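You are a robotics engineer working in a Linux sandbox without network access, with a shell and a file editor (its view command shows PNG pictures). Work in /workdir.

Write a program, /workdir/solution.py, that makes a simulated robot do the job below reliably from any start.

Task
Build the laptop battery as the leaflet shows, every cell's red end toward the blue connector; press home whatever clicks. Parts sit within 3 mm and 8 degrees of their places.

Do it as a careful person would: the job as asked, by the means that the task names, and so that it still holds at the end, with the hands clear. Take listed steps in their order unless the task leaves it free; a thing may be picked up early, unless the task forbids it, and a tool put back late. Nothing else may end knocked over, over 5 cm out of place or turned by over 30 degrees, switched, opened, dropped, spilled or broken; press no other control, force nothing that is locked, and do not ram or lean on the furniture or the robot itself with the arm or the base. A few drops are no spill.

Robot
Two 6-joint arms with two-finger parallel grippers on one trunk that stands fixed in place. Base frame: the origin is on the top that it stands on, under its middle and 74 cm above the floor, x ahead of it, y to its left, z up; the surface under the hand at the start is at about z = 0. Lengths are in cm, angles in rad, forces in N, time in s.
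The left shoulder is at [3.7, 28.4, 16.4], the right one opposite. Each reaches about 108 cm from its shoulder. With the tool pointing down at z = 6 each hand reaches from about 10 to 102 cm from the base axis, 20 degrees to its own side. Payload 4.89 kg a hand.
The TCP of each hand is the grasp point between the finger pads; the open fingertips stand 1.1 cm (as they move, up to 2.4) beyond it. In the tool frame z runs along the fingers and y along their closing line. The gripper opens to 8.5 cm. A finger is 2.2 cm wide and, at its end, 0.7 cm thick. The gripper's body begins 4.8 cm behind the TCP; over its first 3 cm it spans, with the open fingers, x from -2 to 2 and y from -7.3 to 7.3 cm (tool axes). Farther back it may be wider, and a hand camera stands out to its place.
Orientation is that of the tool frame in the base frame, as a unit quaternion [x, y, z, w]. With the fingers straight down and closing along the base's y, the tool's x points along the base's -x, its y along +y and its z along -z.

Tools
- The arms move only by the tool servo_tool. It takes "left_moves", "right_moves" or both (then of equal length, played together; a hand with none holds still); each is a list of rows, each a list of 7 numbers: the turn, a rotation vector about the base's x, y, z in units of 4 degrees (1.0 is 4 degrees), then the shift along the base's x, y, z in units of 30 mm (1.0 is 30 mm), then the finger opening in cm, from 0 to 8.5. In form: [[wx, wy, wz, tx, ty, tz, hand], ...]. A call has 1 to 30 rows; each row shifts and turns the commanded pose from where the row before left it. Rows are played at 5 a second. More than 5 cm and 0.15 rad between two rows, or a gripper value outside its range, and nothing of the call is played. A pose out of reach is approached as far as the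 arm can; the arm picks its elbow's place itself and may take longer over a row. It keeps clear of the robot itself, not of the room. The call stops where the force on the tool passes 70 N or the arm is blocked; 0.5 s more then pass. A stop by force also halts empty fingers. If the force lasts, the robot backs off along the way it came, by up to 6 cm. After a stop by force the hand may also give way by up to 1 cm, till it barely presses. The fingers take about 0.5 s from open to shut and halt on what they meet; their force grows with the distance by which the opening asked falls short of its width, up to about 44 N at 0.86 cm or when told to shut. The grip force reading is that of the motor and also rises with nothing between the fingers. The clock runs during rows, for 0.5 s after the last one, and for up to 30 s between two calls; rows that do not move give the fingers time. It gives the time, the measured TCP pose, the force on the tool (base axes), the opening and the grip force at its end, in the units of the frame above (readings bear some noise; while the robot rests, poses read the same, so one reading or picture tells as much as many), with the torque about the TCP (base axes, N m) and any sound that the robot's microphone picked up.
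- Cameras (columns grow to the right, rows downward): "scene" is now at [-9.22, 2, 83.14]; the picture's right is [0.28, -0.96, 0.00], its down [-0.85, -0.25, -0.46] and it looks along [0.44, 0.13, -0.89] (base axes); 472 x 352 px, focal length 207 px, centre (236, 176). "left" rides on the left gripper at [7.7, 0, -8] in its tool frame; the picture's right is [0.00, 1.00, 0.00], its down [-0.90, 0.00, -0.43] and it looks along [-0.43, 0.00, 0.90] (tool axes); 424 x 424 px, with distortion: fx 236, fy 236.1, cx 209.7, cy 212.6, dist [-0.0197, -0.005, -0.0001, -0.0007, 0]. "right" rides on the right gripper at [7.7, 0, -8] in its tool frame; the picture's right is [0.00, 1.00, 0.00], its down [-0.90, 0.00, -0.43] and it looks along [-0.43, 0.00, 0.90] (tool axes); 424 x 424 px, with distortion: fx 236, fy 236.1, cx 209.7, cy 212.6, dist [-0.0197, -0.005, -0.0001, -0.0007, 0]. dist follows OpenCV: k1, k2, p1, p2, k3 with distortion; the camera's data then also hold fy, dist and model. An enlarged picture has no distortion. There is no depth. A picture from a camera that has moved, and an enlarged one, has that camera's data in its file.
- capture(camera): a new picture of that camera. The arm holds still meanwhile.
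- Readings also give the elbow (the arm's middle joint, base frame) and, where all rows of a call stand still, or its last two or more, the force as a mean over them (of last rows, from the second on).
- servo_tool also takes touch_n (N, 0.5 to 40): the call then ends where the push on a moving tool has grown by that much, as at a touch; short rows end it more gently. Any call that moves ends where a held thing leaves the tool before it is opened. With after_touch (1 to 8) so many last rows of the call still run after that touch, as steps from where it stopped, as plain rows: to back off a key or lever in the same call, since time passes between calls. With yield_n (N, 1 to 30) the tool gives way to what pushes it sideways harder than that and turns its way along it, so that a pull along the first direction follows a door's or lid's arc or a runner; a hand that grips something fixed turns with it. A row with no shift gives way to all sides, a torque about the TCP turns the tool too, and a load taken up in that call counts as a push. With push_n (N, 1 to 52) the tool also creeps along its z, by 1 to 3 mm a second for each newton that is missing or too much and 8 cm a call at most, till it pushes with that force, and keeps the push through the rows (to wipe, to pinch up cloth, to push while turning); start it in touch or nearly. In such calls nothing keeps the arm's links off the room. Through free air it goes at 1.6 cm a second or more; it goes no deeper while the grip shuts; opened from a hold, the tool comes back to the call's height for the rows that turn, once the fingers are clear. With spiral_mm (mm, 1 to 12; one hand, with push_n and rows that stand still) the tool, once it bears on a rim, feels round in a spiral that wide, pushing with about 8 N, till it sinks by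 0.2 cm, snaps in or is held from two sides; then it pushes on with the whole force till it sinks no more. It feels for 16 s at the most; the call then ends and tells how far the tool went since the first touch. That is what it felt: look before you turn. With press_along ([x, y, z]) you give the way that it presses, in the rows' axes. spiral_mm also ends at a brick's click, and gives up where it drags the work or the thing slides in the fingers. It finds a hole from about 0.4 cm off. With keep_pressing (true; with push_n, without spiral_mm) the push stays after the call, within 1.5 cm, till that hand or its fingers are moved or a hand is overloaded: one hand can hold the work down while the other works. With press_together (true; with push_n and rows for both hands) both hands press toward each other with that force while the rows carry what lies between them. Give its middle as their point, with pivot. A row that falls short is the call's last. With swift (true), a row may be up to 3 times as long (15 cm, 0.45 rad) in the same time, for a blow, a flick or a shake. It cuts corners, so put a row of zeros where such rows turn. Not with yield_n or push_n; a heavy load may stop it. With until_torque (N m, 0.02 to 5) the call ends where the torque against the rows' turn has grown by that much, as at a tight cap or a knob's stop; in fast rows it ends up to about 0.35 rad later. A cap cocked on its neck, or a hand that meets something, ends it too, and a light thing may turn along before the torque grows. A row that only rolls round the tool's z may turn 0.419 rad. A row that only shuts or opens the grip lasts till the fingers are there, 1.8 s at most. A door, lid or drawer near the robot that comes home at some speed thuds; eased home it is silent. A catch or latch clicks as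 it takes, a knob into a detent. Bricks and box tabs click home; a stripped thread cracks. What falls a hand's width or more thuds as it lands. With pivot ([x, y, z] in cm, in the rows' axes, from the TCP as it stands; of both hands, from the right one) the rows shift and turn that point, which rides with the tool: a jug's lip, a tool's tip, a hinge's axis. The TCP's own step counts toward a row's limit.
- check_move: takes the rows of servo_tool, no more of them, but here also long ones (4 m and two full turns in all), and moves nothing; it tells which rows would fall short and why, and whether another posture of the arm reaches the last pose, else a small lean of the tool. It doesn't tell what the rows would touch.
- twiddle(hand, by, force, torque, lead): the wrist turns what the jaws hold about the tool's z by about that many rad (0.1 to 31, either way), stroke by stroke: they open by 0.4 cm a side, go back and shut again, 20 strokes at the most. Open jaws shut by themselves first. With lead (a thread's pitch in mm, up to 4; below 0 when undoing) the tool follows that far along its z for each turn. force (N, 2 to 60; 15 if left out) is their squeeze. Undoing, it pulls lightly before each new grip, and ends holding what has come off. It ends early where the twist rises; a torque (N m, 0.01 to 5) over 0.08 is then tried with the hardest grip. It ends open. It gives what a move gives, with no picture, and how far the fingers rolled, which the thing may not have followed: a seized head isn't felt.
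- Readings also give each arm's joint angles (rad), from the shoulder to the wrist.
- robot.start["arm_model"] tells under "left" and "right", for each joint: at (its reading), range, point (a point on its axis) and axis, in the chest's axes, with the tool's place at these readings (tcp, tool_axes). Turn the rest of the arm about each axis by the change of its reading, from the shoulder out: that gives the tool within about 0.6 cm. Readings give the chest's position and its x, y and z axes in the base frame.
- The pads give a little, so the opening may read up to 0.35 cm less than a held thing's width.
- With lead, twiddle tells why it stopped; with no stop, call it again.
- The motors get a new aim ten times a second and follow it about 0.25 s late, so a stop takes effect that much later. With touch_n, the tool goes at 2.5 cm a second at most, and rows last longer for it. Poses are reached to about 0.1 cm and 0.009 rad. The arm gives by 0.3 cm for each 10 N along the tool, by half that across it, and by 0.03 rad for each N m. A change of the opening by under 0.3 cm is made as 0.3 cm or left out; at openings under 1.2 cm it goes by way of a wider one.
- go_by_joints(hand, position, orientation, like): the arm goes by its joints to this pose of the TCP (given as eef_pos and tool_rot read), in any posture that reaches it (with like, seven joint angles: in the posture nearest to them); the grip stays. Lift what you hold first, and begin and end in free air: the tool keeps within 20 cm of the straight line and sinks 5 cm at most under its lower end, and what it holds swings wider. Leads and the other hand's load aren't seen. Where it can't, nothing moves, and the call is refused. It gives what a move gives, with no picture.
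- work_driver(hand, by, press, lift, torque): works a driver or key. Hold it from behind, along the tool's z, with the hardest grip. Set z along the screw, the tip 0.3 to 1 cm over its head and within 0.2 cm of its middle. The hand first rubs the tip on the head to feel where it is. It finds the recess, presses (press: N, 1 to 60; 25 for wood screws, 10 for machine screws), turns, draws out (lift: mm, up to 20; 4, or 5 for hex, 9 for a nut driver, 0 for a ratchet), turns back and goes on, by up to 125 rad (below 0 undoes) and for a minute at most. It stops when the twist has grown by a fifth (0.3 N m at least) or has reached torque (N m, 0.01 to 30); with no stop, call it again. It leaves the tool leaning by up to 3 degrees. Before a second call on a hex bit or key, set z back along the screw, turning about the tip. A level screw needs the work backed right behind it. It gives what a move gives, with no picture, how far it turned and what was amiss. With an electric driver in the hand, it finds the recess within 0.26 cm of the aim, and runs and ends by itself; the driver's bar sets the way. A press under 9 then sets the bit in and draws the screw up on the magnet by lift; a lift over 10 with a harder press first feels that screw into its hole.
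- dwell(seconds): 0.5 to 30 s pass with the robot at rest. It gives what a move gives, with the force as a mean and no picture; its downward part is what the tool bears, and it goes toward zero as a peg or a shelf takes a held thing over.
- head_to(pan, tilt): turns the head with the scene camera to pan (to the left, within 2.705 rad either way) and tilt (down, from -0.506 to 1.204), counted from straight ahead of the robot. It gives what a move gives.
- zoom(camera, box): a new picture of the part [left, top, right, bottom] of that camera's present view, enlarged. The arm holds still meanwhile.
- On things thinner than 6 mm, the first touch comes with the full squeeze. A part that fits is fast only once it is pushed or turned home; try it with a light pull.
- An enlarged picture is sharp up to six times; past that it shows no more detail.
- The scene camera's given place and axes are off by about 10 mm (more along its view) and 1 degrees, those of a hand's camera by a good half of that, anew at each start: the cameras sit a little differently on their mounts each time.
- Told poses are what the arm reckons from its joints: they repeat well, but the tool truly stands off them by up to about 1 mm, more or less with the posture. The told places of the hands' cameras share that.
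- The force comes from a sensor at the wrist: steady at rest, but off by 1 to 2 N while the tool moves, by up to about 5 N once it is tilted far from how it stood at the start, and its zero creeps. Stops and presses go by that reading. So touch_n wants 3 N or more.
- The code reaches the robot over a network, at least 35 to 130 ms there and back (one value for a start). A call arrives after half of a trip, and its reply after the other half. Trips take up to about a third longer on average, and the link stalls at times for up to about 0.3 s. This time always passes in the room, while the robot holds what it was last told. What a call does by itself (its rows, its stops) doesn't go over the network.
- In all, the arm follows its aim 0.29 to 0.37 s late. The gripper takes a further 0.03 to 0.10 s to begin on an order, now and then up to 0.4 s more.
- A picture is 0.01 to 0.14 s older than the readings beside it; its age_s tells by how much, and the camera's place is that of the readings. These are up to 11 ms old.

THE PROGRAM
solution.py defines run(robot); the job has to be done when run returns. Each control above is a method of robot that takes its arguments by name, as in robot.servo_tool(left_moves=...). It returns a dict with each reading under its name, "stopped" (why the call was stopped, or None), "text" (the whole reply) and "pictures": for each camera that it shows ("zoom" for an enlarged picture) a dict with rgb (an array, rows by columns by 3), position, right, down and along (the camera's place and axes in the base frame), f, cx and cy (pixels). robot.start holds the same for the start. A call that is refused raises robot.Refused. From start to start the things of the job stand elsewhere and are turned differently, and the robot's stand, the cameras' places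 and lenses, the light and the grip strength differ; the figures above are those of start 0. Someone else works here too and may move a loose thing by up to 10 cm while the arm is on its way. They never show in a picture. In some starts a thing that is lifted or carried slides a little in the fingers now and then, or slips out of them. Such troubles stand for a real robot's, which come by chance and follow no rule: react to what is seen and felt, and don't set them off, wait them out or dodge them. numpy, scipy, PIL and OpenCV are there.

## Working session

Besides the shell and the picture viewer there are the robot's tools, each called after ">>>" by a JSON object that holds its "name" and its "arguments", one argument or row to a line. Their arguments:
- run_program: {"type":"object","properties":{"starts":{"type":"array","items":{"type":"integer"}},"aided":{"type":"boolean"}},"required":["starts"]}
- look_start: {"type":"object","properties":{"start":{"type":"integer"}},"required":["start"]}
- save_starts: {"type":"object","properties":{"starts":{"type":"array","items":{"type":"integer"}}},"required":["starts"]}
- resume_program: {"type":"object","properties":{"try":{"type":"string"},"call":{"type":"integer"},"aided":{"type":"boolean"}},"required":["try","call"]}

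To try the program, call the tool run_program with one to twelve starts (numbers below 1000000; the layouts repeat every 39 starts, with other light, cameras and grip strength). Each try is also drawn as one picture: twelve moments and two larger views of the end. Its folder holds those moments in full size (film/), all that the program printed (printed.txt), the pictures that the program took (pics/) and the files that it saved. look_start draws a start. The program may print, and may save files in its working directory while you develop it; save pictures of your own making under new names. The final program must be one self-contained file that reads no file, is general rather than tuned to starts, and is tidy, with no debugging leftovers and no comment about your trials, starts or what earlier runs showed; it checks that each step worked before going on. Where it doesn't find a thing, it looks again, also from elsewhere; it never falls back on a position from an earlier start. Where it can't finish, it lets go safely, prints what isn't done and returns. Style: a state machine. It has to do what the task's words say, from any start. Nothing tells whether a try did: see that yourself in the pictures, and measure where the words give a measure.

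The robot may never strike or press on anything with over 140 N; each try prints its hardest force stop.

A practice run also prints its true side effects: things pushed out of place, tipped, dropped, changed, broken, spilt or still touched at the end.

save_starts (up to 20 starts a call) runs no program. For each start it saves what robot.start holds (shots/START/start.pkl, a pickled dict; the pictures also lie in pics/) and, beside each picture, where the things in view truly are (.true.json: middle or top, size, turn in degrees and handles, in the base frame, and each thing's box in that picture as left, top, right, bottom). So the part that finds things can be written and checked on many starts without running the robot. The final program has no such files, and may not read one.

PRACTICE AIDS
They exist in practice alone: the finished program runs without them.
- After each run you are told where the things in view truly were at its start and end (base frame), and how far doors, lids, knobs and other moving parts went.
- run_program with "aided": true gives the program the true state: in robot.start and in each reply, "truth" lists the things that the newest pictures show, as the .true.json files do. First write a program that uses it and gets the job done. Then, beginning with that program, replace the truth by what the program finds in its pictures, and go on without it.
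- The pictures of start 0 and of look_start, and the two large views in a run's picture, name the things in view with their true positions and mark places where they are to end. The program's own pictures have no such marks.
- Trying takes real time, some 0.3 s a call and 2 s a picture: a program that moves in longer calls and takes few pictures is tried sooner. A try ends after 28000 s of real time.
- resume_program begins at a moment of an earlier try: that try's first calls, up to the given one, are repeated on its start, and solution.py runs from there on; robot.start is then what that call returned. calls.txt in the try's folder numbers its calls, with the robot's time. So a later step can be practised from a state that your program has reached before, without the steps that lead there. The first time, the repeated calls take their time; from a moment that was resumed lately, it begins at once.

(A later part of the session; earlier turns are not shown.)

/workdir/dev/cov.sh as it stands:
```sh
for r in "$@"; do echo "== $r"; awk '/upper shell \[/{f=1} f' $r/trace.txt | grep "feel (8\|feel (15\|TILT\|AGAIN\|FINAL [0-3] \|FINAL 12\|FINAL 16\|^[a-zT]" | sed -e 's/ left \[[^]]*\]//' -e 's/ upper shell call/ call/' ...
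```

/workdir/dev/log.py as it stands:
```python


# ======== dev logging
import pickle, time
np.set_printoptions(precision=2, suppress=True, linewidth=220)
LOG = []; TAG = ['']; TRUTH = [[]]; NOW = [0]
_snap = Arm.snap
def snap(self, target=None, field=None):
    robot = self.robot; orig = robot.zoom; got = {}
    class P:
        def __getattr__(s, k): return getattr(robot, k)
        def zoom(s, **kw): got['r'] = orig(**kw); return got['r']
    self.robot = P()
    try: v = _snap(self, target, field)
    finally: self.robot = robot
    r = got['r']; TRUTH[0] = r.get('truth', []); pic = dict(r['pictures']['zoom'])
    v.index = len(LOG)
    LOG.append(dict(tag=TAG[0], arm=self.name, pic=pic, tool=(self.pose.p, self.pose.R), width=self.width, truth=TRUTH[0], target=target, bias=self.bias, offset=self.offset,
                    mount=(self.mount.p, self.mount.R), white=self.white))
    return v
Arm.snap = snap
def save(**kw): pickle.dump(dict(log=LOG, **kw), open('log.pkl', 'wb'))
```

```bash
cd /workdir && bash dev/cov.sh runs/073_* | grep -v "in shell \[.* -0.[345][0-9]* \|FINAL.* 0$\|feel (15" | sed -e 's/ w 5\.[0-9]* //' -e 's/   feel (8,)/ /'
```

```text
== runs/073_start108
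  free F [-0.6 -0.8  0.6] in shell [ 0.01 -0.1   0.96] turn [-0.34  0.08  0.14]
  free F [-0.2 -1.1  0.2] in shell [0.05 0.11 0.56] turn [-0.16  0.16  0.17]
  free F [ 0.2 -1.1  0.4] in shell [ 0.05 -0.01  0.55] turn [-0.16  0.16  0.17]
   TILT 3 0 -> 6 off 0.19 y -90.0 insert call 341 tool [0.11 0.01 3.67] F [-0.2 -1.   2.3] 
  touch F [-0.2 -1.   2.3] in shell [0.04 0.   0.17] turn [-0.32  0.32  0.17]
   AGAIN
   TILT 3 6 -> 8 off 0.19 y -90.0 insert call 351 tool [ 0.15 -0.35  4.45] F [-0.4 -1.2  0.6] 
  free F [-0.4 -1.2  0.6] in shell [ 0.06 -0.08  0.97] turn [ 0.07 -0.16  0.17]
  free F [ 0.  -0.5  0.4] in shell [0.01 0.13 0.55] turn [0.41 0.08 0.17]
  free F [ 0.  -0.5  0.2] in shell [0.03 0.01 0.56] turn [ 0.32 -0.    0.17]
  touch F [-0.2 -0.9  1.4] in shell [0.03 0.02 0.16] turn [-0.32  0.32  0.08]
   AGAIN
  free F [-0.9 -1.2 -0.2] in shell [ 0.06 -0.08  1.05] turn [ 0.72 -0.66  0.14]
  free F [-0.8 -0.5  0.7] in shell [0.02 0.04 0.57] turn [ 0.57 -0.24 -0.32]
  free F [-0.6 -0.5  0.8] in shell [0.01 0.03 0.56] turn [ 0.57 -0.24 -0.32]
  touch F [-0.6 -0.4  2.4] in shell [0.02 0.03 0.24] turn [ 0.16 -0.16 -0.16]
   TILT 3 8 -> 10 off 0.19 y -90.0 press call 374 tool [0.01 0.03 5.08] F [-2.3 -3.4 13.3] 
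The battery is built.
   FINAL 3 contact plate [0.1  0.05 0.  ] 0.0 10
== runs/073_start292
  free F [-1.   0.2 -0.4] in shell [-0.   -0.12  0.94] turn [0.12 0.08 0.45]
  free F [-1.1  0.6  0. ] in shell [-0.04  0.07  0.57] turn [0.24 0.08 0.44]
  free F [ 0.   0.5 -0.1] in shell [-0.02 -0.04  0.54] turn [0.16 0.   0.36]
  touch F [-1.4  0.2  1.1] in shell [-0.03 -0.03  0.17] turn [0.24 0.08 0.36]
   AGAIN
  free F [-3.2  0.2 -0.5] in shell [-0.01 -0.13  0.98] turn [0.14 0.08 0.29]
  free F [-3.1 -0.2  0.2] in shell [-0.01  0.04  0.62] turn [ 0.24 -0.08  0.12]
  free F [-2.5  0.3  0.3] in shell [0.02 0.01 0.53] turn [ 0.24 -0.08  0.12]
  touch F [0.  1.  1.4] in shell [-0.01 -0.05  0.18] turn [ 0.32 -0.16  0.28]
   AGAIN
  free F [-3.1  0.   0. ] in shell [ 0.07 -0.12  1.06] turn [-0.26  0.32  0.1 ]
  free F [-4.5  0.5  0.6] in shell [0.04 0.08 0.58] turn [-0.32  0.16  0.28]
  free F [-2.5  0.4  0.8] in shell [0.03 0.03 0.58] turn [-0.41  0.08  0.12]
  touch F [-0.9  0.5  0.5] in shell [-0.03 -0.04  0.18] turn [0.08 0.24 0.12]
The battery is built.
== runs/073_start293
  free F [-1.2 -0.1 -0.5] in shell [ 0.04 -0.07  1.11] turn [-0.22 -0.   -0.29]
  free F [-2.4 -0.2  0.4] in shell [-0.    0.12  0.68] turn [-0.24  0.08 -0.28]
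  free F [-0.8  0.3  0.6] in shell [0.02 0.09 0.59] turn [-0.16  0.   -0.28]
  touch F [0.  0.1 0.8] in shell [0.   0.03 0.14] turn [-0.08 -0.24 -0.28]
   AGAIN
  free F [-1.1 -0.5 -0.9] in shell [ 0.09 -0.11  0.99] turn [0.16 0.4  0.06]
  free F [-1.   0.2 -0.4] in shell [0.05 0.07 0.61] turn [-0.32  0.16 -0.11]
  free F [ 0.6  0.1 -0.1] in shell [0.05 0.02 0.51] turn [-0.24  0.08 -0.11]
   TILT 0 0 -> 12 off 0.32 y -90.0 insert call 359 tool [ 0.06 -0.01  3.68] F [ 0.7 -0.4  1. ] 
   TILT 1 0 -> 11 off 0.26 y -90.0 insert call 359 tool [ 0.06 -0.01  3.68] F [ 0.7 -0.4  1. ] 
  touch F [ 0.7 -0.4  1. ] in shell [ 0.04 -0.01  0.14] turn [-0.08 -0.24 -0.11]
   AGAIN
  free F [-1.6 -0.1  0.2] in shell [-0.01 -0.08  1.  ] turn [-0.15  0.73 -0.05]
  free F [-2.  -0.3  0.5] in shell [0.01 0.09 0.63] turn [-0.32  0.65 -0.11]
  free F [-1.7 -0.1  0.6] in shell [-0.01  0.08  0.55] turn [-0.32  0.49  0.05]
   TILT 0 12 -> 14 off 0.32 y -90.0 insert call 368 tool [0.03 0.06 3.7 ] F [-0.4 -0.9  0.4] 
   TILT 1 11 -> 13 off 0.26 y -90.0 insert call 368 tool [0.03 0.06 3.7 ] F [-0.4 -0.9  0.4] 
  touch F [-0.4 -0.9  0.4] in shell [0.02 0.05 0.16] turn [-0.32  0.32 -0.11]
The battery is built.
   FINAL 0 contact plate [0.07 0.05 0.  ] 0.0 14
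   FINAL 1 contact plate [0.12 0.05 0.  ] 0.0 14
== runs/073_start294
  free F [-3.   0.4  0.2] in shell [ 0.01 -0.11  1.02] turn [ 0.09 -0.   -0.05]
  free F [-2.2  0.3  0.4] in shell [-0.07  0.07  0.59] turn [ 0.16 -0.   -0.05]
  free F [ 0.2  0.2 -0.1] in shell [-0.03 -0.06  0.48] turn [ 0.08 -0.08 -0.05]
  touch F [ 0.2 -0.5  1.5] in shell [-0.04 -0.01  0.18] turn [ 0.24 -0.24 -0.05]
   AGAIN
  free F [-2.7  0.3  0.2] in shell [-0.02 -0.09  1.01] turn [-0.07  0.17  0.02]
  free F [-2.1  0.3  0.2] in shell [0.02 0.07 0.64] turn [0.08 0.08 0.03]
  free F [-0.6 -0.1  0.2] in shell [0.04 0.05 0.52] turn [ 0.16 -0.    0.03]
  touch F [-0.1 -0.1  1. ] in shell [-0.02 -0.03  0.2 ] turn [ 0.24 -0.08  0.03]
   AGAIN
  free F [-0.7  0.5 -0.2] in shell [-0.03 -0.11  0.97] turn [-0.4   0.33 -0.  ]
  free F [-2.6  0.   0.7] in shell [-0.05  0.05  0.61] turn [-0.32  0.32 -0.05]
  free F [-0.1  0.3 -0.2] in shell [-0.01 -0.02  0.5 ] turn [-0.4   0.24 -0.05]
  touch F [0.6 0.5 1.4] in shell [-0.06 -0.06  0.21] turn [-0.08  0.08 -0.05]
  free F [-2.4  0.4  0.2] in shell [-0.04 -0.1   1.05] turn [ 0.26 -0.   -0.03]
  free F [-0.2  0.4 -0.1] in shell [-0.01 -0.    0.65] turn [ 0.49 -0.16 -0.05]
  free F [-0.2  0.4 -0.1] in shell [-0.02 -0.    0.66] turn [ 0.49 -0.16 -0.05]
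  touch F [0.1 0.  1.9] in shell [-0.02 -0.02  0.16] turn [ 0.16 -0.16 -0.05]
The battery is built.
== runs/073_start295
  free F [ 0.1 -0.4 -0.1] in shell [ 0.06 -0.09  1.06] turn [-0.01 -0.24  0.17]
  free F [ 0.  -0.6  0.5] in shell [0.03 0.03 0.68] turn [-0.24 -0.08  0.17]
  free F [-0.3 -0.6  0.4] in shell [0.04 0.03 0.68] turn [-0.24 -0.08  0.17]
  touch F [-0.1 -0.7  1.4] in shell [-0.04 -0.    0.09] turn [0.   0.16 0.17]
   AGAIN
  free F [-0.2 -0.6  0.2] in shell [ 0.06 -0.08  1.08] turn [-0.17 -0.08  0.15]
  free F [-1.1 -0.4  1.2] in shell [-0.03  0.1   0.66] turn [-0.08 -0.24  0.17]
  touch F [ 0.5 -1.3  2.2] in shell [-0.01  0.04  0.12] turn [0.   0.16 0.17]
   AGAIN
  free F [-0.5 -0.8 -0.2] in shell [-0.05 -0.05  1.1 ] turn [ 0.07 -0.16  0.17]
  free F [-0.9 -0.3  1. ] in shell [-0.04  0.11  0.62] turn [ 0.16 -0.    0.17]
  free F [ 0.2 -0.3  0.4] in shell [0.   0.03 0.6 ] turn [ 0.16 -0.    0.17]
  touch F [ 0.2 -0.4  1.2] in shell [-0.02  0.01  0.11] turn [0.   0.16 0.17]
The battery is built.
== runs/073_start69
  free F [-1.4 -0.5 -1.1] in shell [-0.07 -0.08  0.93] turn [ 0.   -0.08 -0.03]
  free F [-2.4 -0.1 -0.2] in shell [-0.04  0.09  0.59] turn [-0.08 -0.08 -0.03]
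  free F [-0.6  0.2 -0.3] in shell [-0.02  0.08  0.5 ] turn [-0.08 -0.24 -0.03]
  touch F [ 0.  -0.4  0.7] in shell [-0.05 -0.02  0.13] turn [ 0.08  0.08 -0.03]
   AGAIN
  free F [-2.2 -0.6 -0.5] in shell [-0.03 -0.1   0.97] turn [ 0.16 -0.08 -0.02]
  free F [-0.4  0.  -0.4] in shell [-0.02  0.08  0.62] turn [ 0.08 -0.24 -0.03]
  free F [ 0.1 -0.5 -0.7] in shell [ 0.01 -0.02  0.5 ] turn [ 0.   -0.16 -0.03]
  touch F [-0.3 -0.2  1.2] in shell [-0.05 -0.03  0.12] turn [ 0.08 -0.08 -0.03]
   AGAIN
  free F [-0.3 -0.4 -1.1] in shell [-0.01 -0.09  1.  ] turn [-0.16 -0.08 -0.04]
  free F [-2.  -0.1 -0.2] in shell [0.03 0.09 0.61] turn [ 0.08 -0.08 -0.03]
  free F [-0.4 -0.3 -1. ] in shell [ 0.04 -0.03  0.57] turn [ 0.08 -0.08 -0.03]
  touch F [-0.2  0.   0.6] in shell [0.   0.   0.11] turn [ 0.08 -0.08 -0.03]
The battery is built.
== runs/073_start72
pick: the upper shell seems to have moved
  free F [-4.3  1.7  6.8] in shell [-0.1  -0.16  1.37] turn [ 0.03  0.08 -0.12]
  touch F [-0.5 -0.2  0.5] in shell [-0.08  0.01  1.26] turn [-0.49 -2.11 -0.28]
  free F [-3.  -1.4  3.5] in shell [ 0.08 -0.11  1.15] turn [0.62 0.24 0.08]
  touch F [ 1.  -0.1  2.7] in shell [ 0.07 -0.    1.07] turn [ 0.17 -2.43  0.19]
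   TILT B 0 -> 2 off -0.08 y -90.0 insert call 463 tool [ 0.08 -0.16  4.55] F [ 0.6 -0.6  2.2] 
   TILT B 2 -> 0 off 0.02 y -90.0 insert call 464 tool [ 0.08 -0.17  5.37] F [-0.2  0.2 -1.1] 
  free F [-2.9 -2.   4. ] in shell [ 0.09 -0.1   1.14] turn [0.5  0.41 0.  ]
  free F [-3.2 -2.6 10.6] in shell [0.07 0.05 1.01] turn [-0.08  0.08 -0.2 ]
  free F [-1.9 -3.3 13.4] in shell [0.07 0.05 1.01] turn [-0.08  0.24 -0.2 ]
  touch F [-0.4  0.   2.5] in shell [0.07 0.05 1.01] turn [-0.16  0.   -0.2 ]
  free F [-1.9 -0.3  3.4] in shell [ 0.14 -0.07  1.14] turn [0.3  0.08 0.31]
  touch F [ 1.1 -0.2  3.2] in shell [0.18 0.08 1.03] turn [-0.08 -2.35  0.12]
insert: the upper shell does not go in
  free F [-0.2 -0.2 -1.1] in shell [-0.08 -0.04  1.08] turn [-0.01  0.08  0.05]
  free F [-0.2 -0.1 -1.5] in shell [-0.01  0.08  0.66] turn [-0.16  0.16 -0.11]
  free F [-0.6 -0.6 -1.1] in shell [-0.01  0.08  0.55] turn [-0.16  0.16 -0.11]
  touch F [ 0.1 -1.3  0.2] in shell [0.03 0.02 0.18] turn [-0.41  0.24 -0.19]
   AGAIN
  free F [-1.4  0.2 -1.3] in shell [-0.   -0.09  1.04] turn [0.46 0.08 0.25]
  touch F [-0.3 -0.6 -0.5] in shell [0.04 0.01 0.16] turn [ 0.   -0.16 -0.11]
   AGAIN
   TILT 1 0 -> 13 off 0.16 y -90.0 insert call 560 tool [0.09 0.02 5.25] F [ 0.2 -0.3 -1.7] 
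  free F [-1.1  0.1 -1.1] in shell [ 0.07 -0.07  1.02] turn [0.31 0.08 0.07]
  free F [-1.2 -0.4 -1.1] in shell [0.07 0.13 0.57] turn [0.24 0.08 0.05]
  free F [-0.6 -0.9 -1.2] in shell [0.09 0.   0.58] turn [0.16 0.   0.21]
  touch F [-0.5 -0.5  0.2] in shell [0.08 0.04 0.14] turn [-0.16  0.16 -0.03]
The battery is built.
   FINAL 1 contact plate [ 0.16 -0.07  0.  ] 0.0 14
== runs/073_start77
  free F [ 0.3  0.6 -0.5] in shell [-0.04 -0.14  1.06] turn [-0.2  -0.16 -0.27]
  free F [-0.4  0.1 -0.4] in shell [-0.03  0.11  0.62] turn [-0.32  0.   -0.09]
  free F [-0.3 -0.3 -0.9] in shell [-0.03 -0.    0.62] turn [-0.32  0.   -0.09]
  touch F [-0.3  0.1  1.6] in shell [-0.08  0.02  0.16] turn [-0.16  0.   -0.18]
   AGAIN
  touch F [0.1 0.8 0.9] in shell [-0.04 -0.03  0.16] turn [-0.   -0.16  0.07]
   AGAIN
  free F [-0.7  0.3 -0.4] in shell [ 0.04 -0.09  0.99] turn [0.17 0.08 0.08]
  free F [-0.1  0.2 -0.5] in shell [0.02 0.1  0.58] turn [0.   0.16 0.07]
  free F [ 0.4  0.  -0.3] in shell [ 0.03 -0.01  0.59] turn [0.   0.   0.07]
   TILT B 0 -> 7 off -0.01 y -90.0 insert call 366 tool [0.   0.03 3.75] F [0.2 0.2 0.1] 
  touch F [0.2 0.2 0.1] in shell [-0.01  0.02  0.12] turn [0.   0.16 0.07]
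The battery is built.
   FINAL 12 protection board [-0.01 -0.06  0.05] 0.0 7
```

```bash
cd /workdir && cat build.sh && wc -l src/*.py && grep -n "way_in" src/*.py
```

```text
#!/bin/bash
cd /workdir
if [ "$1" = final ]; then cat src/*.py > solution.py; else
( cat src/*.py dev/log.py dev/trace.py; for f in "$@"; do cat $f; done ) > solution.py; fi
python3 -c "import ast;ast.parse(open('/workdir/solution.py').read())" && python3 dev/lint.py | grep -v "^attrs not"
   137 src/a_geom.py
   338 src/b_arm.py
   218 src/c_vision.py
   189 src/d_shell.py
   667 src/e_parts.py
   188 src/f_bench.py
   934 src/g_task.py
  2671 total
src/e_parts.py:85:    way_in = ()                 # the poses, in its seat's frame, that it passes through from there
src/e_parts.py:595:    way_in = [Pose((0, across, gap), turn(X, tip)) for across, gap, tip in
src/g_task.py:393:            goal, way_in = arm.grip.tool_at(target), [arm.grip.tool_at(target @ pose) for pose in kind.way_in]
src/g_task.py:397:            if any(arm.feel(stop, kind.gentle) for stop in (*way_in, goal.raised(drop))):
```

```bash
cd /workdir && grep -n "class Cover" -A70 src/e_parts.py | head -150; grep -n "def feel_in" -A95 src/g_task.py
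```

```text
588:class Cover(Kind):
589-    name, size, tint = "upper shell", vec(24.18, 5.6, 1.7), "dark"
590-    depth, slacks, release, twins, entry, caught, field, leeway = 1.1, (1.4, 0.8), 1.0, (0,), 1.9, 0.25, 29.0, 60
591-    gentle, snaps, press_points = 8, True, (0, -8, 8)
592-    steps, lead = vec(0.07, 0.05, 0.25), 0.6
593-    free = vec(0.8, 0.8, 0.6, 6, 6, 5)
594-    # Its near wall goes down first, wide of the plates, and edges them over, so that its far wall clears the protection board.
595-    way_in = [Pose((0, across, gap), turn(X, tip)) for across, gap, tip in
596-              ((-0.42, 1.8, 9), (-0.42, 1.0, 9), (-0.07, 1.0, 9), (0.09, 0.6, 0), (0, 0.55, 0))]
597-    LABEL_SIZE, LABEL_MIDDLE = vec(14.46, 4.03, 0), vec(-1.99, 0, 0.85)
598-
599-    def outlines(self, view, pose):
600-        return [(corners(self.size), "dark", 1), (corners(self.LABEL_SIZE, self.LABEL_MIDDLE), "dark", -1)]
601-
602-    def measure(self, pose, views, reach=0.6):
603-        """Starts from that of the two poses with the label in the same place whose long end lies on dark."""
604-        long_end = [(x, y, 0.85) for x in np.linspace(9.5, 11.7, 6) for y in (-2.2, -1.2, 0, 1.2, 2.2)]
605-        poses = (pose, pose.turned(turn(pose.R[:, 2], 180), pose(self.LABEL_MIDDLE)))
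606-        shades = [sum(view.sample(view.value, view.project(pose(long_end))).mean() for view in views) for pose in poses]
607-        return super().measure(poses[int(shades[1] < 0.9 * shades[0])], views, reach)
608-
609-    def spot(self, view, bench):
610-        light = (view.value > 0.56 * np.percentile(view.value, 85)) & (view.saturation < 0.35)
611-        light = cv2.morphologyEx(light.astype(np.uint8), cv2.MORPH_OPEN, np.ones((2, 2))) > 0
612-        for _, area, outline in view.blobs(light, bench.top + 1.7):
613-            middle, length, width, heading = rectangle(outline)
614-            if abs(length - self.LABEL_SIZE[0]) < 1.8 and abs(width - self.LABEL_SIZE[1]) < 0.8 and area > 0.6 * length * width:
615-                pose, support = self.measure(flat_pose(bench.settle(view, middle, 1.7), heading) @ Pose(-self.LABEL_MIDDLE), [view], 0.9)
616-                if support > 0.35:
617-                    yield pose
618-
619-    def sides(self, pose):
620-        return (toward_robot(pose.R[:, 1]),)
621-
622-    def moving_grips(self, pose):
623-        for reach in (0.25, -0.2):
624-            yield from self.holds(pose, "move", 10 - 4 * reach, Y, -UP, reach, (0, 15, -15), (0, 3, -3))
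625-
626-
627-PLATE, CELL, FUSE, CONNECTOR, CIRCUIT, CLAMP, COVER = LOOSE_KINDS = (
628-    Plate(), Cell(), Fuse(), Connector(), Circuit(), Clamp(), Cover())
629-STANDING_PLATE, LEVEL_CLAMP = StandingPlate(), LevelClamp()
630-
631-
632-class Place:
633-    """One place in the shell that a part is to take."""
634-
635-    def __init__(self, kind, middle, depth=None, upright=()):
636-        self.kind, self.seat = kind, Pose(middle)
637-        self.depth = depth              # of the grip, where the shell leaves less room than usual
638-        self.upright = list(upright)    # the places of the thin parts that are to be seen upright before this one is filled
639-        self.filled, self.tries, self.corrections = False, 0, 0
640-        self.searched = False           # whether all the bench has been searched for its part
641-        self.snaps_before = 0           # how many snaps had been heard when it was begun
642-
643-    def __str__(self):
644-        return "%s at (%.1f, %.1f) cm from the shell's middle" % (self.kind.name, *self.seat.p[:2])
645-
646-
647-def leaflet_steps():
648-    """The places in the leaflet's order."""
649-    plates = [Place(PLATE, (slot, MIDDLE_RIB, 1.1), depth=0.38 if slot == SLOTS[0] else None) for slot in SLOTS]
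650-    cells = [Place(CELL, (bay, row, 1.1), upright=plates if (bay, row) == (BAYS[0], ROWS[0]) else ()) for row in ROWS for bay in BAYS]
651-    fuse, connector = Place(FUSE, (10.88, -1.595, 1.4), upright=plates[3:]), Place(CONNECTOR, (10.88, 0.635, 1.5))
652-    circuit = Place(CIRCUIT, (BAYS[1], 2.365, 1.15), upright=plates[1:3])
653-    clamps = [Place(CLAMP, (peg, MIDDLE_RIB, 2.23), upright=[circuit] if peg == PEGS[0] else ()) for peg in PEGS]
654-    cover = Place(COVER, (0.02, 0, 1.85), upright=[*plates, circuit])
655-    return [*plates, *cells, fuse, connector, circuit, *clamps, cover]
656-
657-
658-class Part:
383:    def feel_in(self, seat):
384-        """Lowers the part at and round its seat, going on from wherever it got lower, till it sinks in; False if never."""
385-        arm, bench, kind = self.arm, self.bench, self.place.kind
386-        battery, opening = bench.battery(), arm.grip.width + kind.release
387-        drop = next(d for d in np.arange(0, 1.3, 0.05) if d > 1.1 or arm.clearance(arm.grip.tool_at(seat.raised(d)), opening, battery) > -0.03)
388-        drop = drop if drop > 0.18 and not kind.snaps else -0.1 - 0.04 * kind.gentle
389-
390-        def gap_at(spot):
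391-            along, across, around = spot * kind.steps
392-            target = seat.shifted(bench.shell.R @ vec(along, across, 0)) @ spin(UP, around)
393-            goal, way_in = arm.grip.tool_at(target), [arm.grip.tool_at(target @ pose) for pose in kind.way_in]
394-            over = goal.raised(kind.entry + 0.1)
395-            arm.move(arm.aim.raised(np.clip(over.p[2] - arm.aim.p[2], 0, 0.5)), over, step=0.7)
396-            arm.settle()
397-            if any(arm.feel(stop, kind.gentle) for stop in (*way_in, goal.raised(drop))):
398-                arm.play([arm.aim.raised(0.03)])
399-            return arm.pose.p[2] - goal.p[2]
400-
401-        nudges = sorted(product(range(-3, 4), range(-3, 4), (0, 1, -1)), key=lambda n: np.linalg.norm(n * vec(1.1, 1, 1.9)))
402-        gaps, centre = {}, (0, 0, 0)
403-        while len(gaps) < 23:
404-            spot = next(spot for spot in (tuple(np.add(centre, nudge)) for nudge in nudges) if spot not in gaps)
405-            gaps[spot] = gap_at(spot)
406-            if self.snapped or gaps[spot] < max(kind.caught, drop + 0.15):
407-                return True
408-            if gaps[spot] < gaps[centre] - kind.lead:
409-                centre = spot
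410-        lowest = min(gaps, key=gaps.get)
411-        sunk = kind.snaps and gaps[lowest] < min(np.median(list(gaps.values())) - 0.15, kind.caught + 0.3)
412-        return sunk and gap_at(lowest) < gaps[lowest] + 0.08
413-
414-    @property
415-    def snapped(self):
416-        """Whether a catch has been heard to take for the place that is being filled."""
417-        return self.place.kind.snaps and self.left.snaps + self.right.snaps > self.place.snaps_before
418-
419-    def tips_on(self, x):
420-        """The hand that stands with its shut fingertips on the part's top, x along from its middle."""
421-        pose, kind = self.part.pose, self.part.kind
422-        return handy(self.arm, shut_tips(pose((x, 0, kind.size[2] / 2)), pose.R @ np.cross(kind.closing, UP)))
423-
424-    @staticmethod
425-    def height_under(arm, tips):
426-        """How much higher than expected the shut fingertips meet what is under them."""
427-        arm.feel(tips.raised(-0.7), 5, fast_for=arm.aim.p[2] - tips.p[2] - 0.8)
428-        return arm.pose.p[2] - tips.p[2]
429-
430-
431-class Assembly(Crew):
432-    """The state machine.  Each state is a method that returns the name of the next state."""
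433-
434-    TRIES, SETBACKS = 24, 80
435-    CALIBRATION_VIEWS = ((90, 36, 24, 18, 0), (90, -8, 19, 12, 0), (0, 4, 22, 12, -8), (0, 2, 32, 12, 0), (0, 4, 22, 12, 8),
436-                         (-90, -8, 19, 12, 0), (-90, 36, 24, 18, 0))
437-
438-    def __init__(self, robot):
439-        super().__init__(robot)
440-        self.troubles = (Trouble, robot.Refused, ArithmeticError, ValueError, RuntimeError, cv2.error)
441-        self.setbacks = 0
442-        self.grip = None        # the grip that is planned
443-        self.lost = None        # where a part was last expected in vain
444-        self.heights = []       # how much too high the part that was put in last stands, at each point felt
445-        self.lean = 0.0         # of the plate that was inspected last, in degrees toward the connector
446-        self.overhang = 0.0     # of the protection board's top edge, toward the far side
447-
448-    def run(self):
449-        state = "survey"
450-        while state != "end":
451-            try:
452-                state = getattr(self, state)()
453-            except self.troubles as trouble:
454-                print("%s: %s" % (state, trouble))
455-                self.setbacks += 1
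456-                state = "end" if self.setbacks > self.SETBACKS + 4 else "leave" if self.setbacks > self.SETBACKS else "recover"
457-        missing = [str(place) for place in (self.bench.places if self.bench else leaflet_steps()) if not place.filled]
458-        print("Not done: " + "; ".join(missing) if missing else "The battery is built.")
459-
460-    # getting to know the bench
461-
462-    def survey(self):
463-        """Finds the lower shell by the red plus signs on its floor."""
464-        for middle in (10, -5, 25):
465-            for arm in self.arms:
466-                arm.move(arm.aim.raised(max(0, 38 - arm.aim.p[2])), self.post(arm, middle))
467-            for arm, view in [(arm, arm.snap()) for arm in self.arms]:
468-                dark = view.blobs(view.value < 0.4 * np.percentile(view.value, 85), 1.8)
469-                for spot in sorted((m for m, area, _ in dark if 50 < area < 400 and 12 < m[0] < 58), key=lambda m: m[0]):
470-                    shell = find_crosses(arm.snap(spot, 31), 1.0 + FLOOR)[0]
471-                    if shell is not None:
472-                        self.bench = Bench(shell, self.bases)
473-                        return "calibrate"
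474-        print("The lower shell is nowhere to be seen.")
475-        return "leave"
476-
477-    def calibrate(self):
478-        """Finds how each camera sits on its hand, from the plus signs seen from several ways, and makes the arms agree."""
```

```bash
cd /workdir && cat src/b_arm.py
```

```text
# ---------------------------------------------------------------- the arms

class Trouble(Exception):
    """A step did not work out; the state machine decides what comes next."""


CAMERA = Pose((7.7, 0, -8), turn(Y, -25.5) @ turn(UP, 90))
OPEN = 8.5
PAD_HALF = 1.1
UPPER_ARM, FOREARM, WRIST_LINK, WRIST_TO_TCP, WRIST_OFFSET = 42.5, 39.2, 10.0, 24.2, 13.35
FOLDED, SPAN, ROLL_RANGE = 17.5, 92, 169
TRAVEL_HEIGHT = 9.5
PALM = (((-2, 2), (-6.5, 6.5), (-7.8, -5.2)), ((-3.8, 3.8), (-4.3, 4.3), (-14, -7.8)),
        ((4, 9.6), (-2.6, 2.6), (-11.5, -7.3)), ((-5.6, -3.8), (-2.6, 2.6), (-12, -7.4)))
FINGER_BOXES = 8
# The head camera's mast between the arms: its foot, the block on that, and the pole.
MAST = [Solid(Pose((0, 0, 4), turn(Y, 90)), (8, 11.2, 11.2), cylinder=True), Solid(Pose((-1, 0, 9)), (17, 5.6, 3)),
        Solid(Pose((-7.6, 0, 40), turn(Y, 77.5)), (62, 4.8, 4.8), cylinder=True)]


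def fingertip(opening):
    """How far the fingertips stand beyond the TCP."""
    return np.sqrt(32.66 - (opening / 2 - 0.53) ** 2) - 3.32


def hand_boxes(opening):
    """The fingers and then the rest of the hand as boxes, each given by its ranges along the tool's axes."""
    tip, face = fingertip(opening), opening / 2
    finger = np.array([((-PAD_HALF, PAD_HALF), (face, face + 0.68), (tip - 3.7, tip)),
                       ((-0.75, 0.75), (face + 0.68, face + 1.35), (tip - 3.2, tip - 0.6)),
                       ((-1.4, 1.4), (face + 0.3, face + 2.2), (tip - 4.8, tip - 3.2)),
                       ((-1.7, 1.7), (face + 0.3, face + 3.2), (tip - 7, tip - 4.8))])
    return np.vstack([finger, finger * [[1], [-1], [1]], PALM])


def hand_solids(tool, opening):
    return [Solid(tool @ Pose(box.mean(axis=1)), np.ptp(box, axis=1)) for box in hand_boxes(opening)]


@lru_cache(maxsize=None)
def hand_points(opening):
    return np.vstack([skin(box, np.clip(np.ptp(box, axis=1).min() / 2, 0.35, 1.2)) for box in hand_boxes(opening)])


class Arm:
    """One arm with its gripper and its camera."""

    def __init__(self, robot, name):
        self.robot, self.name = robot, name
        self.side = 1 if name == "left" else -1
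        self.base = np.add(robot.start["chest position"], robot.start["arm_model"][name]["point"][0])
        self.lens = robot.start["pictures"][name]
        self.mount, self.white, self.calibrated = Pose((0, 0, 0)), None, False
        self.offset = np.zeros(3)   # from this arm's pictures to the frame that both arms share
        self.bias = np.zeros(3)     # from its pose readings to that frame
        self.felt = np.zeros(3)     # the share of that which only a touch has shown
        self.snaps = 0
        self.jams = []              # the poses in which it has been blocked
        self.station = None         # the name of the place where it waits
        self.grip = None            # how it holds a part
        self.read(robot.start)
        self.aim, self.opening = self.pose, OPEN
        told = (self.pose @ CAMERA).local(self.lens["position"])
        self.camera = CAMERA @ Pose(told * (np.abs(told) > 0.25))   # its told place on the hand, but for the readings' noise
        self.align(self.lens)

    @property
    def load(self):
        """Points of the held part, in the tool's frame."""
        return None if self.grip is None else self.grip.held(self.grip.kind.points)

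    @property
    def part_pose(self):
        return self.pose @ self.grip.held

    # readings

    def read(self, reply):
        rotation = Rotation.from_quat(reply[self.name + "_tool_rot"]).as_matrix()
        self.pose = Pose(reply[self.name + "_eef_pos"] + self.bias, rotation)
        self.width = reply[self.name + "_gripper_width"]
        self.force = np.array(reply[self.name + "_wrist_force"])
        self.snaps += any("snap" in line or "click" in line for line in reply["text"].splitlines() if line.startswith("heard"))

    def align(self, picture):
        """Brings the pose readings into line with the place that a picture tells for the camera."""
        self.correct(picture["position"] + self.offset + self.felt - self.pose(self.camera.p))

    def trim(self, change):
        """Corrects the pose readings for good, by what a touch has shown."""
        self.felt = self.felt + change
        self.correct(change)

    def correct(self, change):
        self.bias, self.pose, self.aim = self.bias + change, self.pose.shifted(change), self.aim.shifted(change)

    # kinematics

    def wrist(self, p, z):
        """The wrist's middle, the way that the arm points, and the way from the forearm's end to the wrist."""
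        middle = p - WRIST_TO_TCP * z
        out = (middle - self.base)[:2]
        pan = np.arctan2(out[1], out[0]) + self.side * np.arcsin(min(1, WRIST_OFFSET / np.linalg.norm(out)))
        ahead = vec(np.cos(pan), np.sin(pan), 0)
        return middle, ahead, unit(np.cross(z, np.cross(UP, ahead)))

    def roll(self, pose):
        z, x = pose.R[:, 2], -pose.R[:, 0]
        link = self.wrist(pose.p, z)[2]
        return np.degrees(np.arctan2(np.cross(x, link) @ z, link @ x))

    def posed(self, p, z, roll):
        return Pose(p, axes(-turn(-z, roll) @ self.wrist(p, z)[2], z))

    def forearm_end(self, pose):
        """How far out from the shoulder, and how far up, the forearm ends."""
        middle, ahead, link = self.wrist(pose.p, pose.R[:, 2])
        joint = middle - WRIST_LINK * link - self.base
        return joint @ ahead, joint[2]

    def elbow_room(self, pose):
        """How much farther the wrist is from the shoulder than where the arm folds onto itself."""
        return np.hypot(*self.forearm_end(pose)) - FOLDED

    def links(self, pose):
        """Middles of balls of 5 cm radius that fill the wrist and the forearm; None if the pose is beyond reach."""
        z = pose.R[:, 2]
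        middle, ahead, link = self.wrist(pose.p, z)
        joint, (out, up) = middle - WRIST_LINK * link, self.forearm_end(pose)
        span = np.hypot(out, up)
        if not 10 < span < UPPER_ARM + FOREARM - 0.7 or np.linalg.norm((middle - self.base)[:2]) < 20:
            return None
        lift = np.arctan2(up, out) + np.arccos((span ** 2 + UPPER_ARM ** 2 - FOREARM ** 2) / (2 * span * UPPER_ARM))
        elbow = self.base + UPPER_ARM * (np.cos(lift) * ahead + np.sin(lift) * UP)
        spine = [pose.p - 16 * z, middle, middle - 4 * z, middle + 3 * link, joint - 4 * link, joint,
                 self.base + out * ahead + up * UP, elbow]
        return np.vstack([np.linspace(a, b, 4) for a, b in zip(spine, spine[1:])])

    def clearance(self, pose, opening, solids, load=None):
        """The least distance from the hand, its load and the arm to the solids; negative if the pose won't do."""
        balls = self.links(pose)
        if balls is None:
            return -9.0
        hand = hand_points(round(opening, 1))
        points = pose(hand if load is None else np.vstack([hand, load]))
        least = min(9.0, self.elbow_room(pose), (ROLL_RANGE - abs(self.roll(pose))) / 2)
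        for solid in solids:
            least = min(least, solid.distance(balls).min() - 5)
            if solid.distance(pose.p)[0] < 20:
                least = min(least, solid.distance(points).min())
        return least

    def sweep(self, a, b, step=4.0, swing=7.5):
        """Poses from a to b, with the wrist rolling the way that its range allows."""
        roll_a, roll_b = self.roll(a), self.roll(b)
        count = int(np.ceil(max(a.cm_from(b) / step, a.degrees_from(b) / swing, 1e-6)))
        plain = a.degrees_from(b) < 20 and abs(roll_b - roll_a) < 180
        rotation = rotvec(b.R @ a.R.T)
        while True:
            poses = []
            for t in np.arange(1, count + 1) / count:
                p = a.p + (b.p - a.p) * t
                if plain:
                    poses.append(Pose(p, Rotation.from_rotvec(rotation * t).as_matrix() @ a.R))
                else:
                    z = unit(a.R[:, 2] * (1 - t) + b.R[:, 2] * t)
                    poses.append(self.posed(p, z, roll_a + (roll_b - roll_a) * t))
            widest = max(p.degrees_from(q) for p, q in zip([a] + poses, poses))
            if widest <= swing + 0.3:
                return poses
            count = int(np.ceil(count * widest / swing))

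    def trail(self, start, stops, **pace):
        return [p for a, b in zip([start] + stops, stops) for p in self.sweep(a, b, **pace)]

    def rows(self, poses, opening):
        return [[float(v) for v in (*np.degrees(rotvec(b.R @ a.R.T)) / 4, *(b.p - a.p) / 3, opening)]
                for a, b in zip([self.aim] + poses, poses)]

    # planning

    def reaches(self, stops):
        """Asks the robot whether it can pass through these poses."""
        for step in (2.5, 4, 6, 9, 14, 22, 40):
            poses = self.trail(self.aim, stops, step=step, swing=3 * step)
            if len(poses) <= 30:
                break
        try:
            reply = self.robot.check_move(**{self.name + "_moves": self.rows(poses[:30], self.opening)})
        except self.robot.Refused:
            return False
        return "every row is in reach" in reply["text"]

    def route(self, goal, solids, opening=OPEN, then=(), ways=()):
        """Stops on a free way to goal, from where the arm can also go on through the poses of then; or None.

        The given ways are tried before the arm's own.
        """
        start, load = self.aim, self.load
        opening = opening if self.grip is None else self.grip.width
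        margin = min(1.0, *(self.clearance(end, opening, solids, load) for end in (start, goal))) - 0.05
        if self.links(goal) is None:
            return None
        refusals = 0
        for stops in chain(ways, self.ways(goal, lambda pose: self.clearance(pose, opening, solids, load))):
            stops = [b for a, b in zip([start] + stops, stops) if a.cm_from(b) > 0.01 or a.degrees_from(b) > 0.1] or [goal]
            poses = self.trail(start, stops, step=2.0, swing=10)
            room = (self.clearance(p, opening, solids, load) - self.berth(p, start, goal, margin) for p in poses)
            jammed = any(p.cm_from(jam) < 2 and p.degrees_from(jam) < 12 for p, jam in product(poses, self.jams))
            if not jammed and all(r >= 0 for r in room):
                if self.reaches(stops + list(then)):
                    return stops
                refusals += 1
                if refusals > 1 + len(ways):
                    break
        return None

    def ways(self, goal, room):
        """Lists of stops that may lead to goal, the plainest first; room tells how free a pose is."""
        start = self.aim
        height = max(TRAVEL_HEIGHT, min(start.p[2], goal.p[2]))

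        def lifted(*poses):
            return [pose.raised(max(0, height - pose.p[2])) for pose in poses]

        def abreast(*poses):
            return [pose.shifted(vec(np.clip(pose.p[0], 30, 36) - pose.p[0], 0, 3)) for pose in poses]

        risen, over = lifted(start, goal)
        middle = self.posed(vec(31, (start.p[1] + goal.p[1]) / 2, max(height, 18)), -UP, (self.roll(start) + self.roll(goal)) / 2)
        yield from ([goal], [risen, over, goal], [risen, middle, over, goal], [risen, *abreast(risen, over), over, goal],
                    [risen, middle, goal], [middle, goal])
        for wide in (5, 9):
            leave, enter = (max((pose.shifted(vec(0, aside, 1)) for aside in (0, wide, -wide)), key=room) for pose in (start, goal))
            risen, over = lifted(leave, enter)
            yield [leave, risen, *abreast(risen, over), over, enter, goal]

    @staticmethod
    def berth(pose, start, goal, at_ends):
        """The room to leave round the arm: more in mid-way, where it is fast and cuts corners."""
        away = min(np.linalg.norm((pose.p - end.p)[:2]) for end in (start, goal))
        return min(1.4, at_ends + 0.2 * away)

    # moving

    def play(self, poses, **options):
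        """Runs through the poses, one to a row; True if a touch ended it."""
        for first in range(0, len(poses), 30):
            batch = poses[first:first + 30]
            reply = self.robot.servo_tool(**{self.name + "_moves": self.rows(batch, self.opening)}, **options)
            self.read(reply)
            self.station = None
            stopped = reply["stopped"]
            self.aim = self.pose if stopped else batch[-1]
            if not stopped:
                continue
            if "as much as was asked" in stopped:
                return True
            if "left the tool" in stopped:
                raise Trouble("the part slipped out of the fingers")
            if "blocked" in stopped:
                self.jams.append(self.pose)
            raise Trouble("the %s arm was stopped: %s" % (self.name, stopped))
        return False

    def move(self, *stops, opening=None, step=4.0):
        """Goes through free air to the last stop and makes sure that it got there."""
        if opening is not None and self.grip is None:
            self.opening = opening
        goal = stops[-1]
        self.play(self.trail(self.aim, list(stops), step=step) + [goal])
        for attempt in range(5):
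            if self.is_at(goal, 0.14, 0.7) or not self.is_at(goal, 4, 20) or np.linalg.norm(self.force) > 12:
                break
            if attempt % 2:
                self.aim = self.pose
            self.play(self.sweep(self.aim, goal, step=1.0) + [goal])
        if not self.is_at(goal, 0.3, 1.5):
            raise Trouble("the %s arm fell short" % self.name)

    def is_at(self, goal, cm, degrees):
        return self.pose.cm_from(goal) < cm and self.pose.degrees_from(goal) < degrees

    def settle(self):
        """Trims the last of the sideways error off the pose, for a close fit."""
        goal = self.aim
        for _ in range(4):
            error = (goal.p - self.pose.p) * (1, 1, 0)
            if np.linalg.norm(error) < 0.045:
                return
            self.play([goal.shifted(0.7 * error)])
            self.aim = goal

    def feel(self, goal, force=4.0, step=0.12, fast_for=0.0):
        """Creeps straight to goal, the first stretch briskly; True if it met something on the way."""
        way = goal.p - self.aim.p
        fast_for = min(fast_for, np.linalg.norm(way) - 0.05)
        poses, start = [], self.aim
        if fast_for > 0:
            start = Pose(self.aim.p + unit(way) * fast_for, goal.R)
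            poses = self.sweep(self.aim, start, step=0.45)
        return self.play(poses + self.sweep(start, goal, step=step) + [goal], touch_n=force)

    def push(self, most, lowest):
        """Presses down ever harder till a catch snaps, the force is reached or the TCP is as low as told, and eases off again.

        It gives way to the sides, so as not to drag the work along.
        """
        snaps, aims = self.snaps, [self.aim]
        for _ in range(12):
            if self.snaps > snaps or self.force[2] > most - 2 or self.pose.p[2] < lowest:
                break
            self.play([self.aim.shifted(0.02 * self.force * (1, 1, 0)).raised(-min(0.25, 0.03 * (most - self.force[2])))])
            aims.append(self.aim)
        self.play(aims[::-1])

    def set_fingers(self, opening):
        self.opening = min(OPEN, opening)
        self.play([self.aim] * 2)

    def has(self, grip):
        """Whether the fingers stand as far apart as they should in that grip."""
        return max(0.06, grip.narrowest - 0.38) < self.width < grip.width + 0.35

    def snap(self, target=None, field=None):
        """A picture, enlarged round target so that it spans field cm there."""
        box = [0.0, 0.0, 424.0, 424.0]
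        if target is not None:
            x, y, depth = (self.pose @ self.camera @ self.mount).local(target)
            f = self.lens["f"]
            half = np.clip(f * field / 2 / depth, 35.5, 211)
            middle = np.clip(vec(self.lens["cx"] + f * x / depth, self.lens["cy"] + f * y / depth), half, 424 - half)
            box = [float(v) for v in (*(middle - half), *(middle + half))]
        picture = self.robot.zoom(camera=self.name, box=box)["pictures"]["zoom"]
        self.align(picture)
        return View(picture, self)
```

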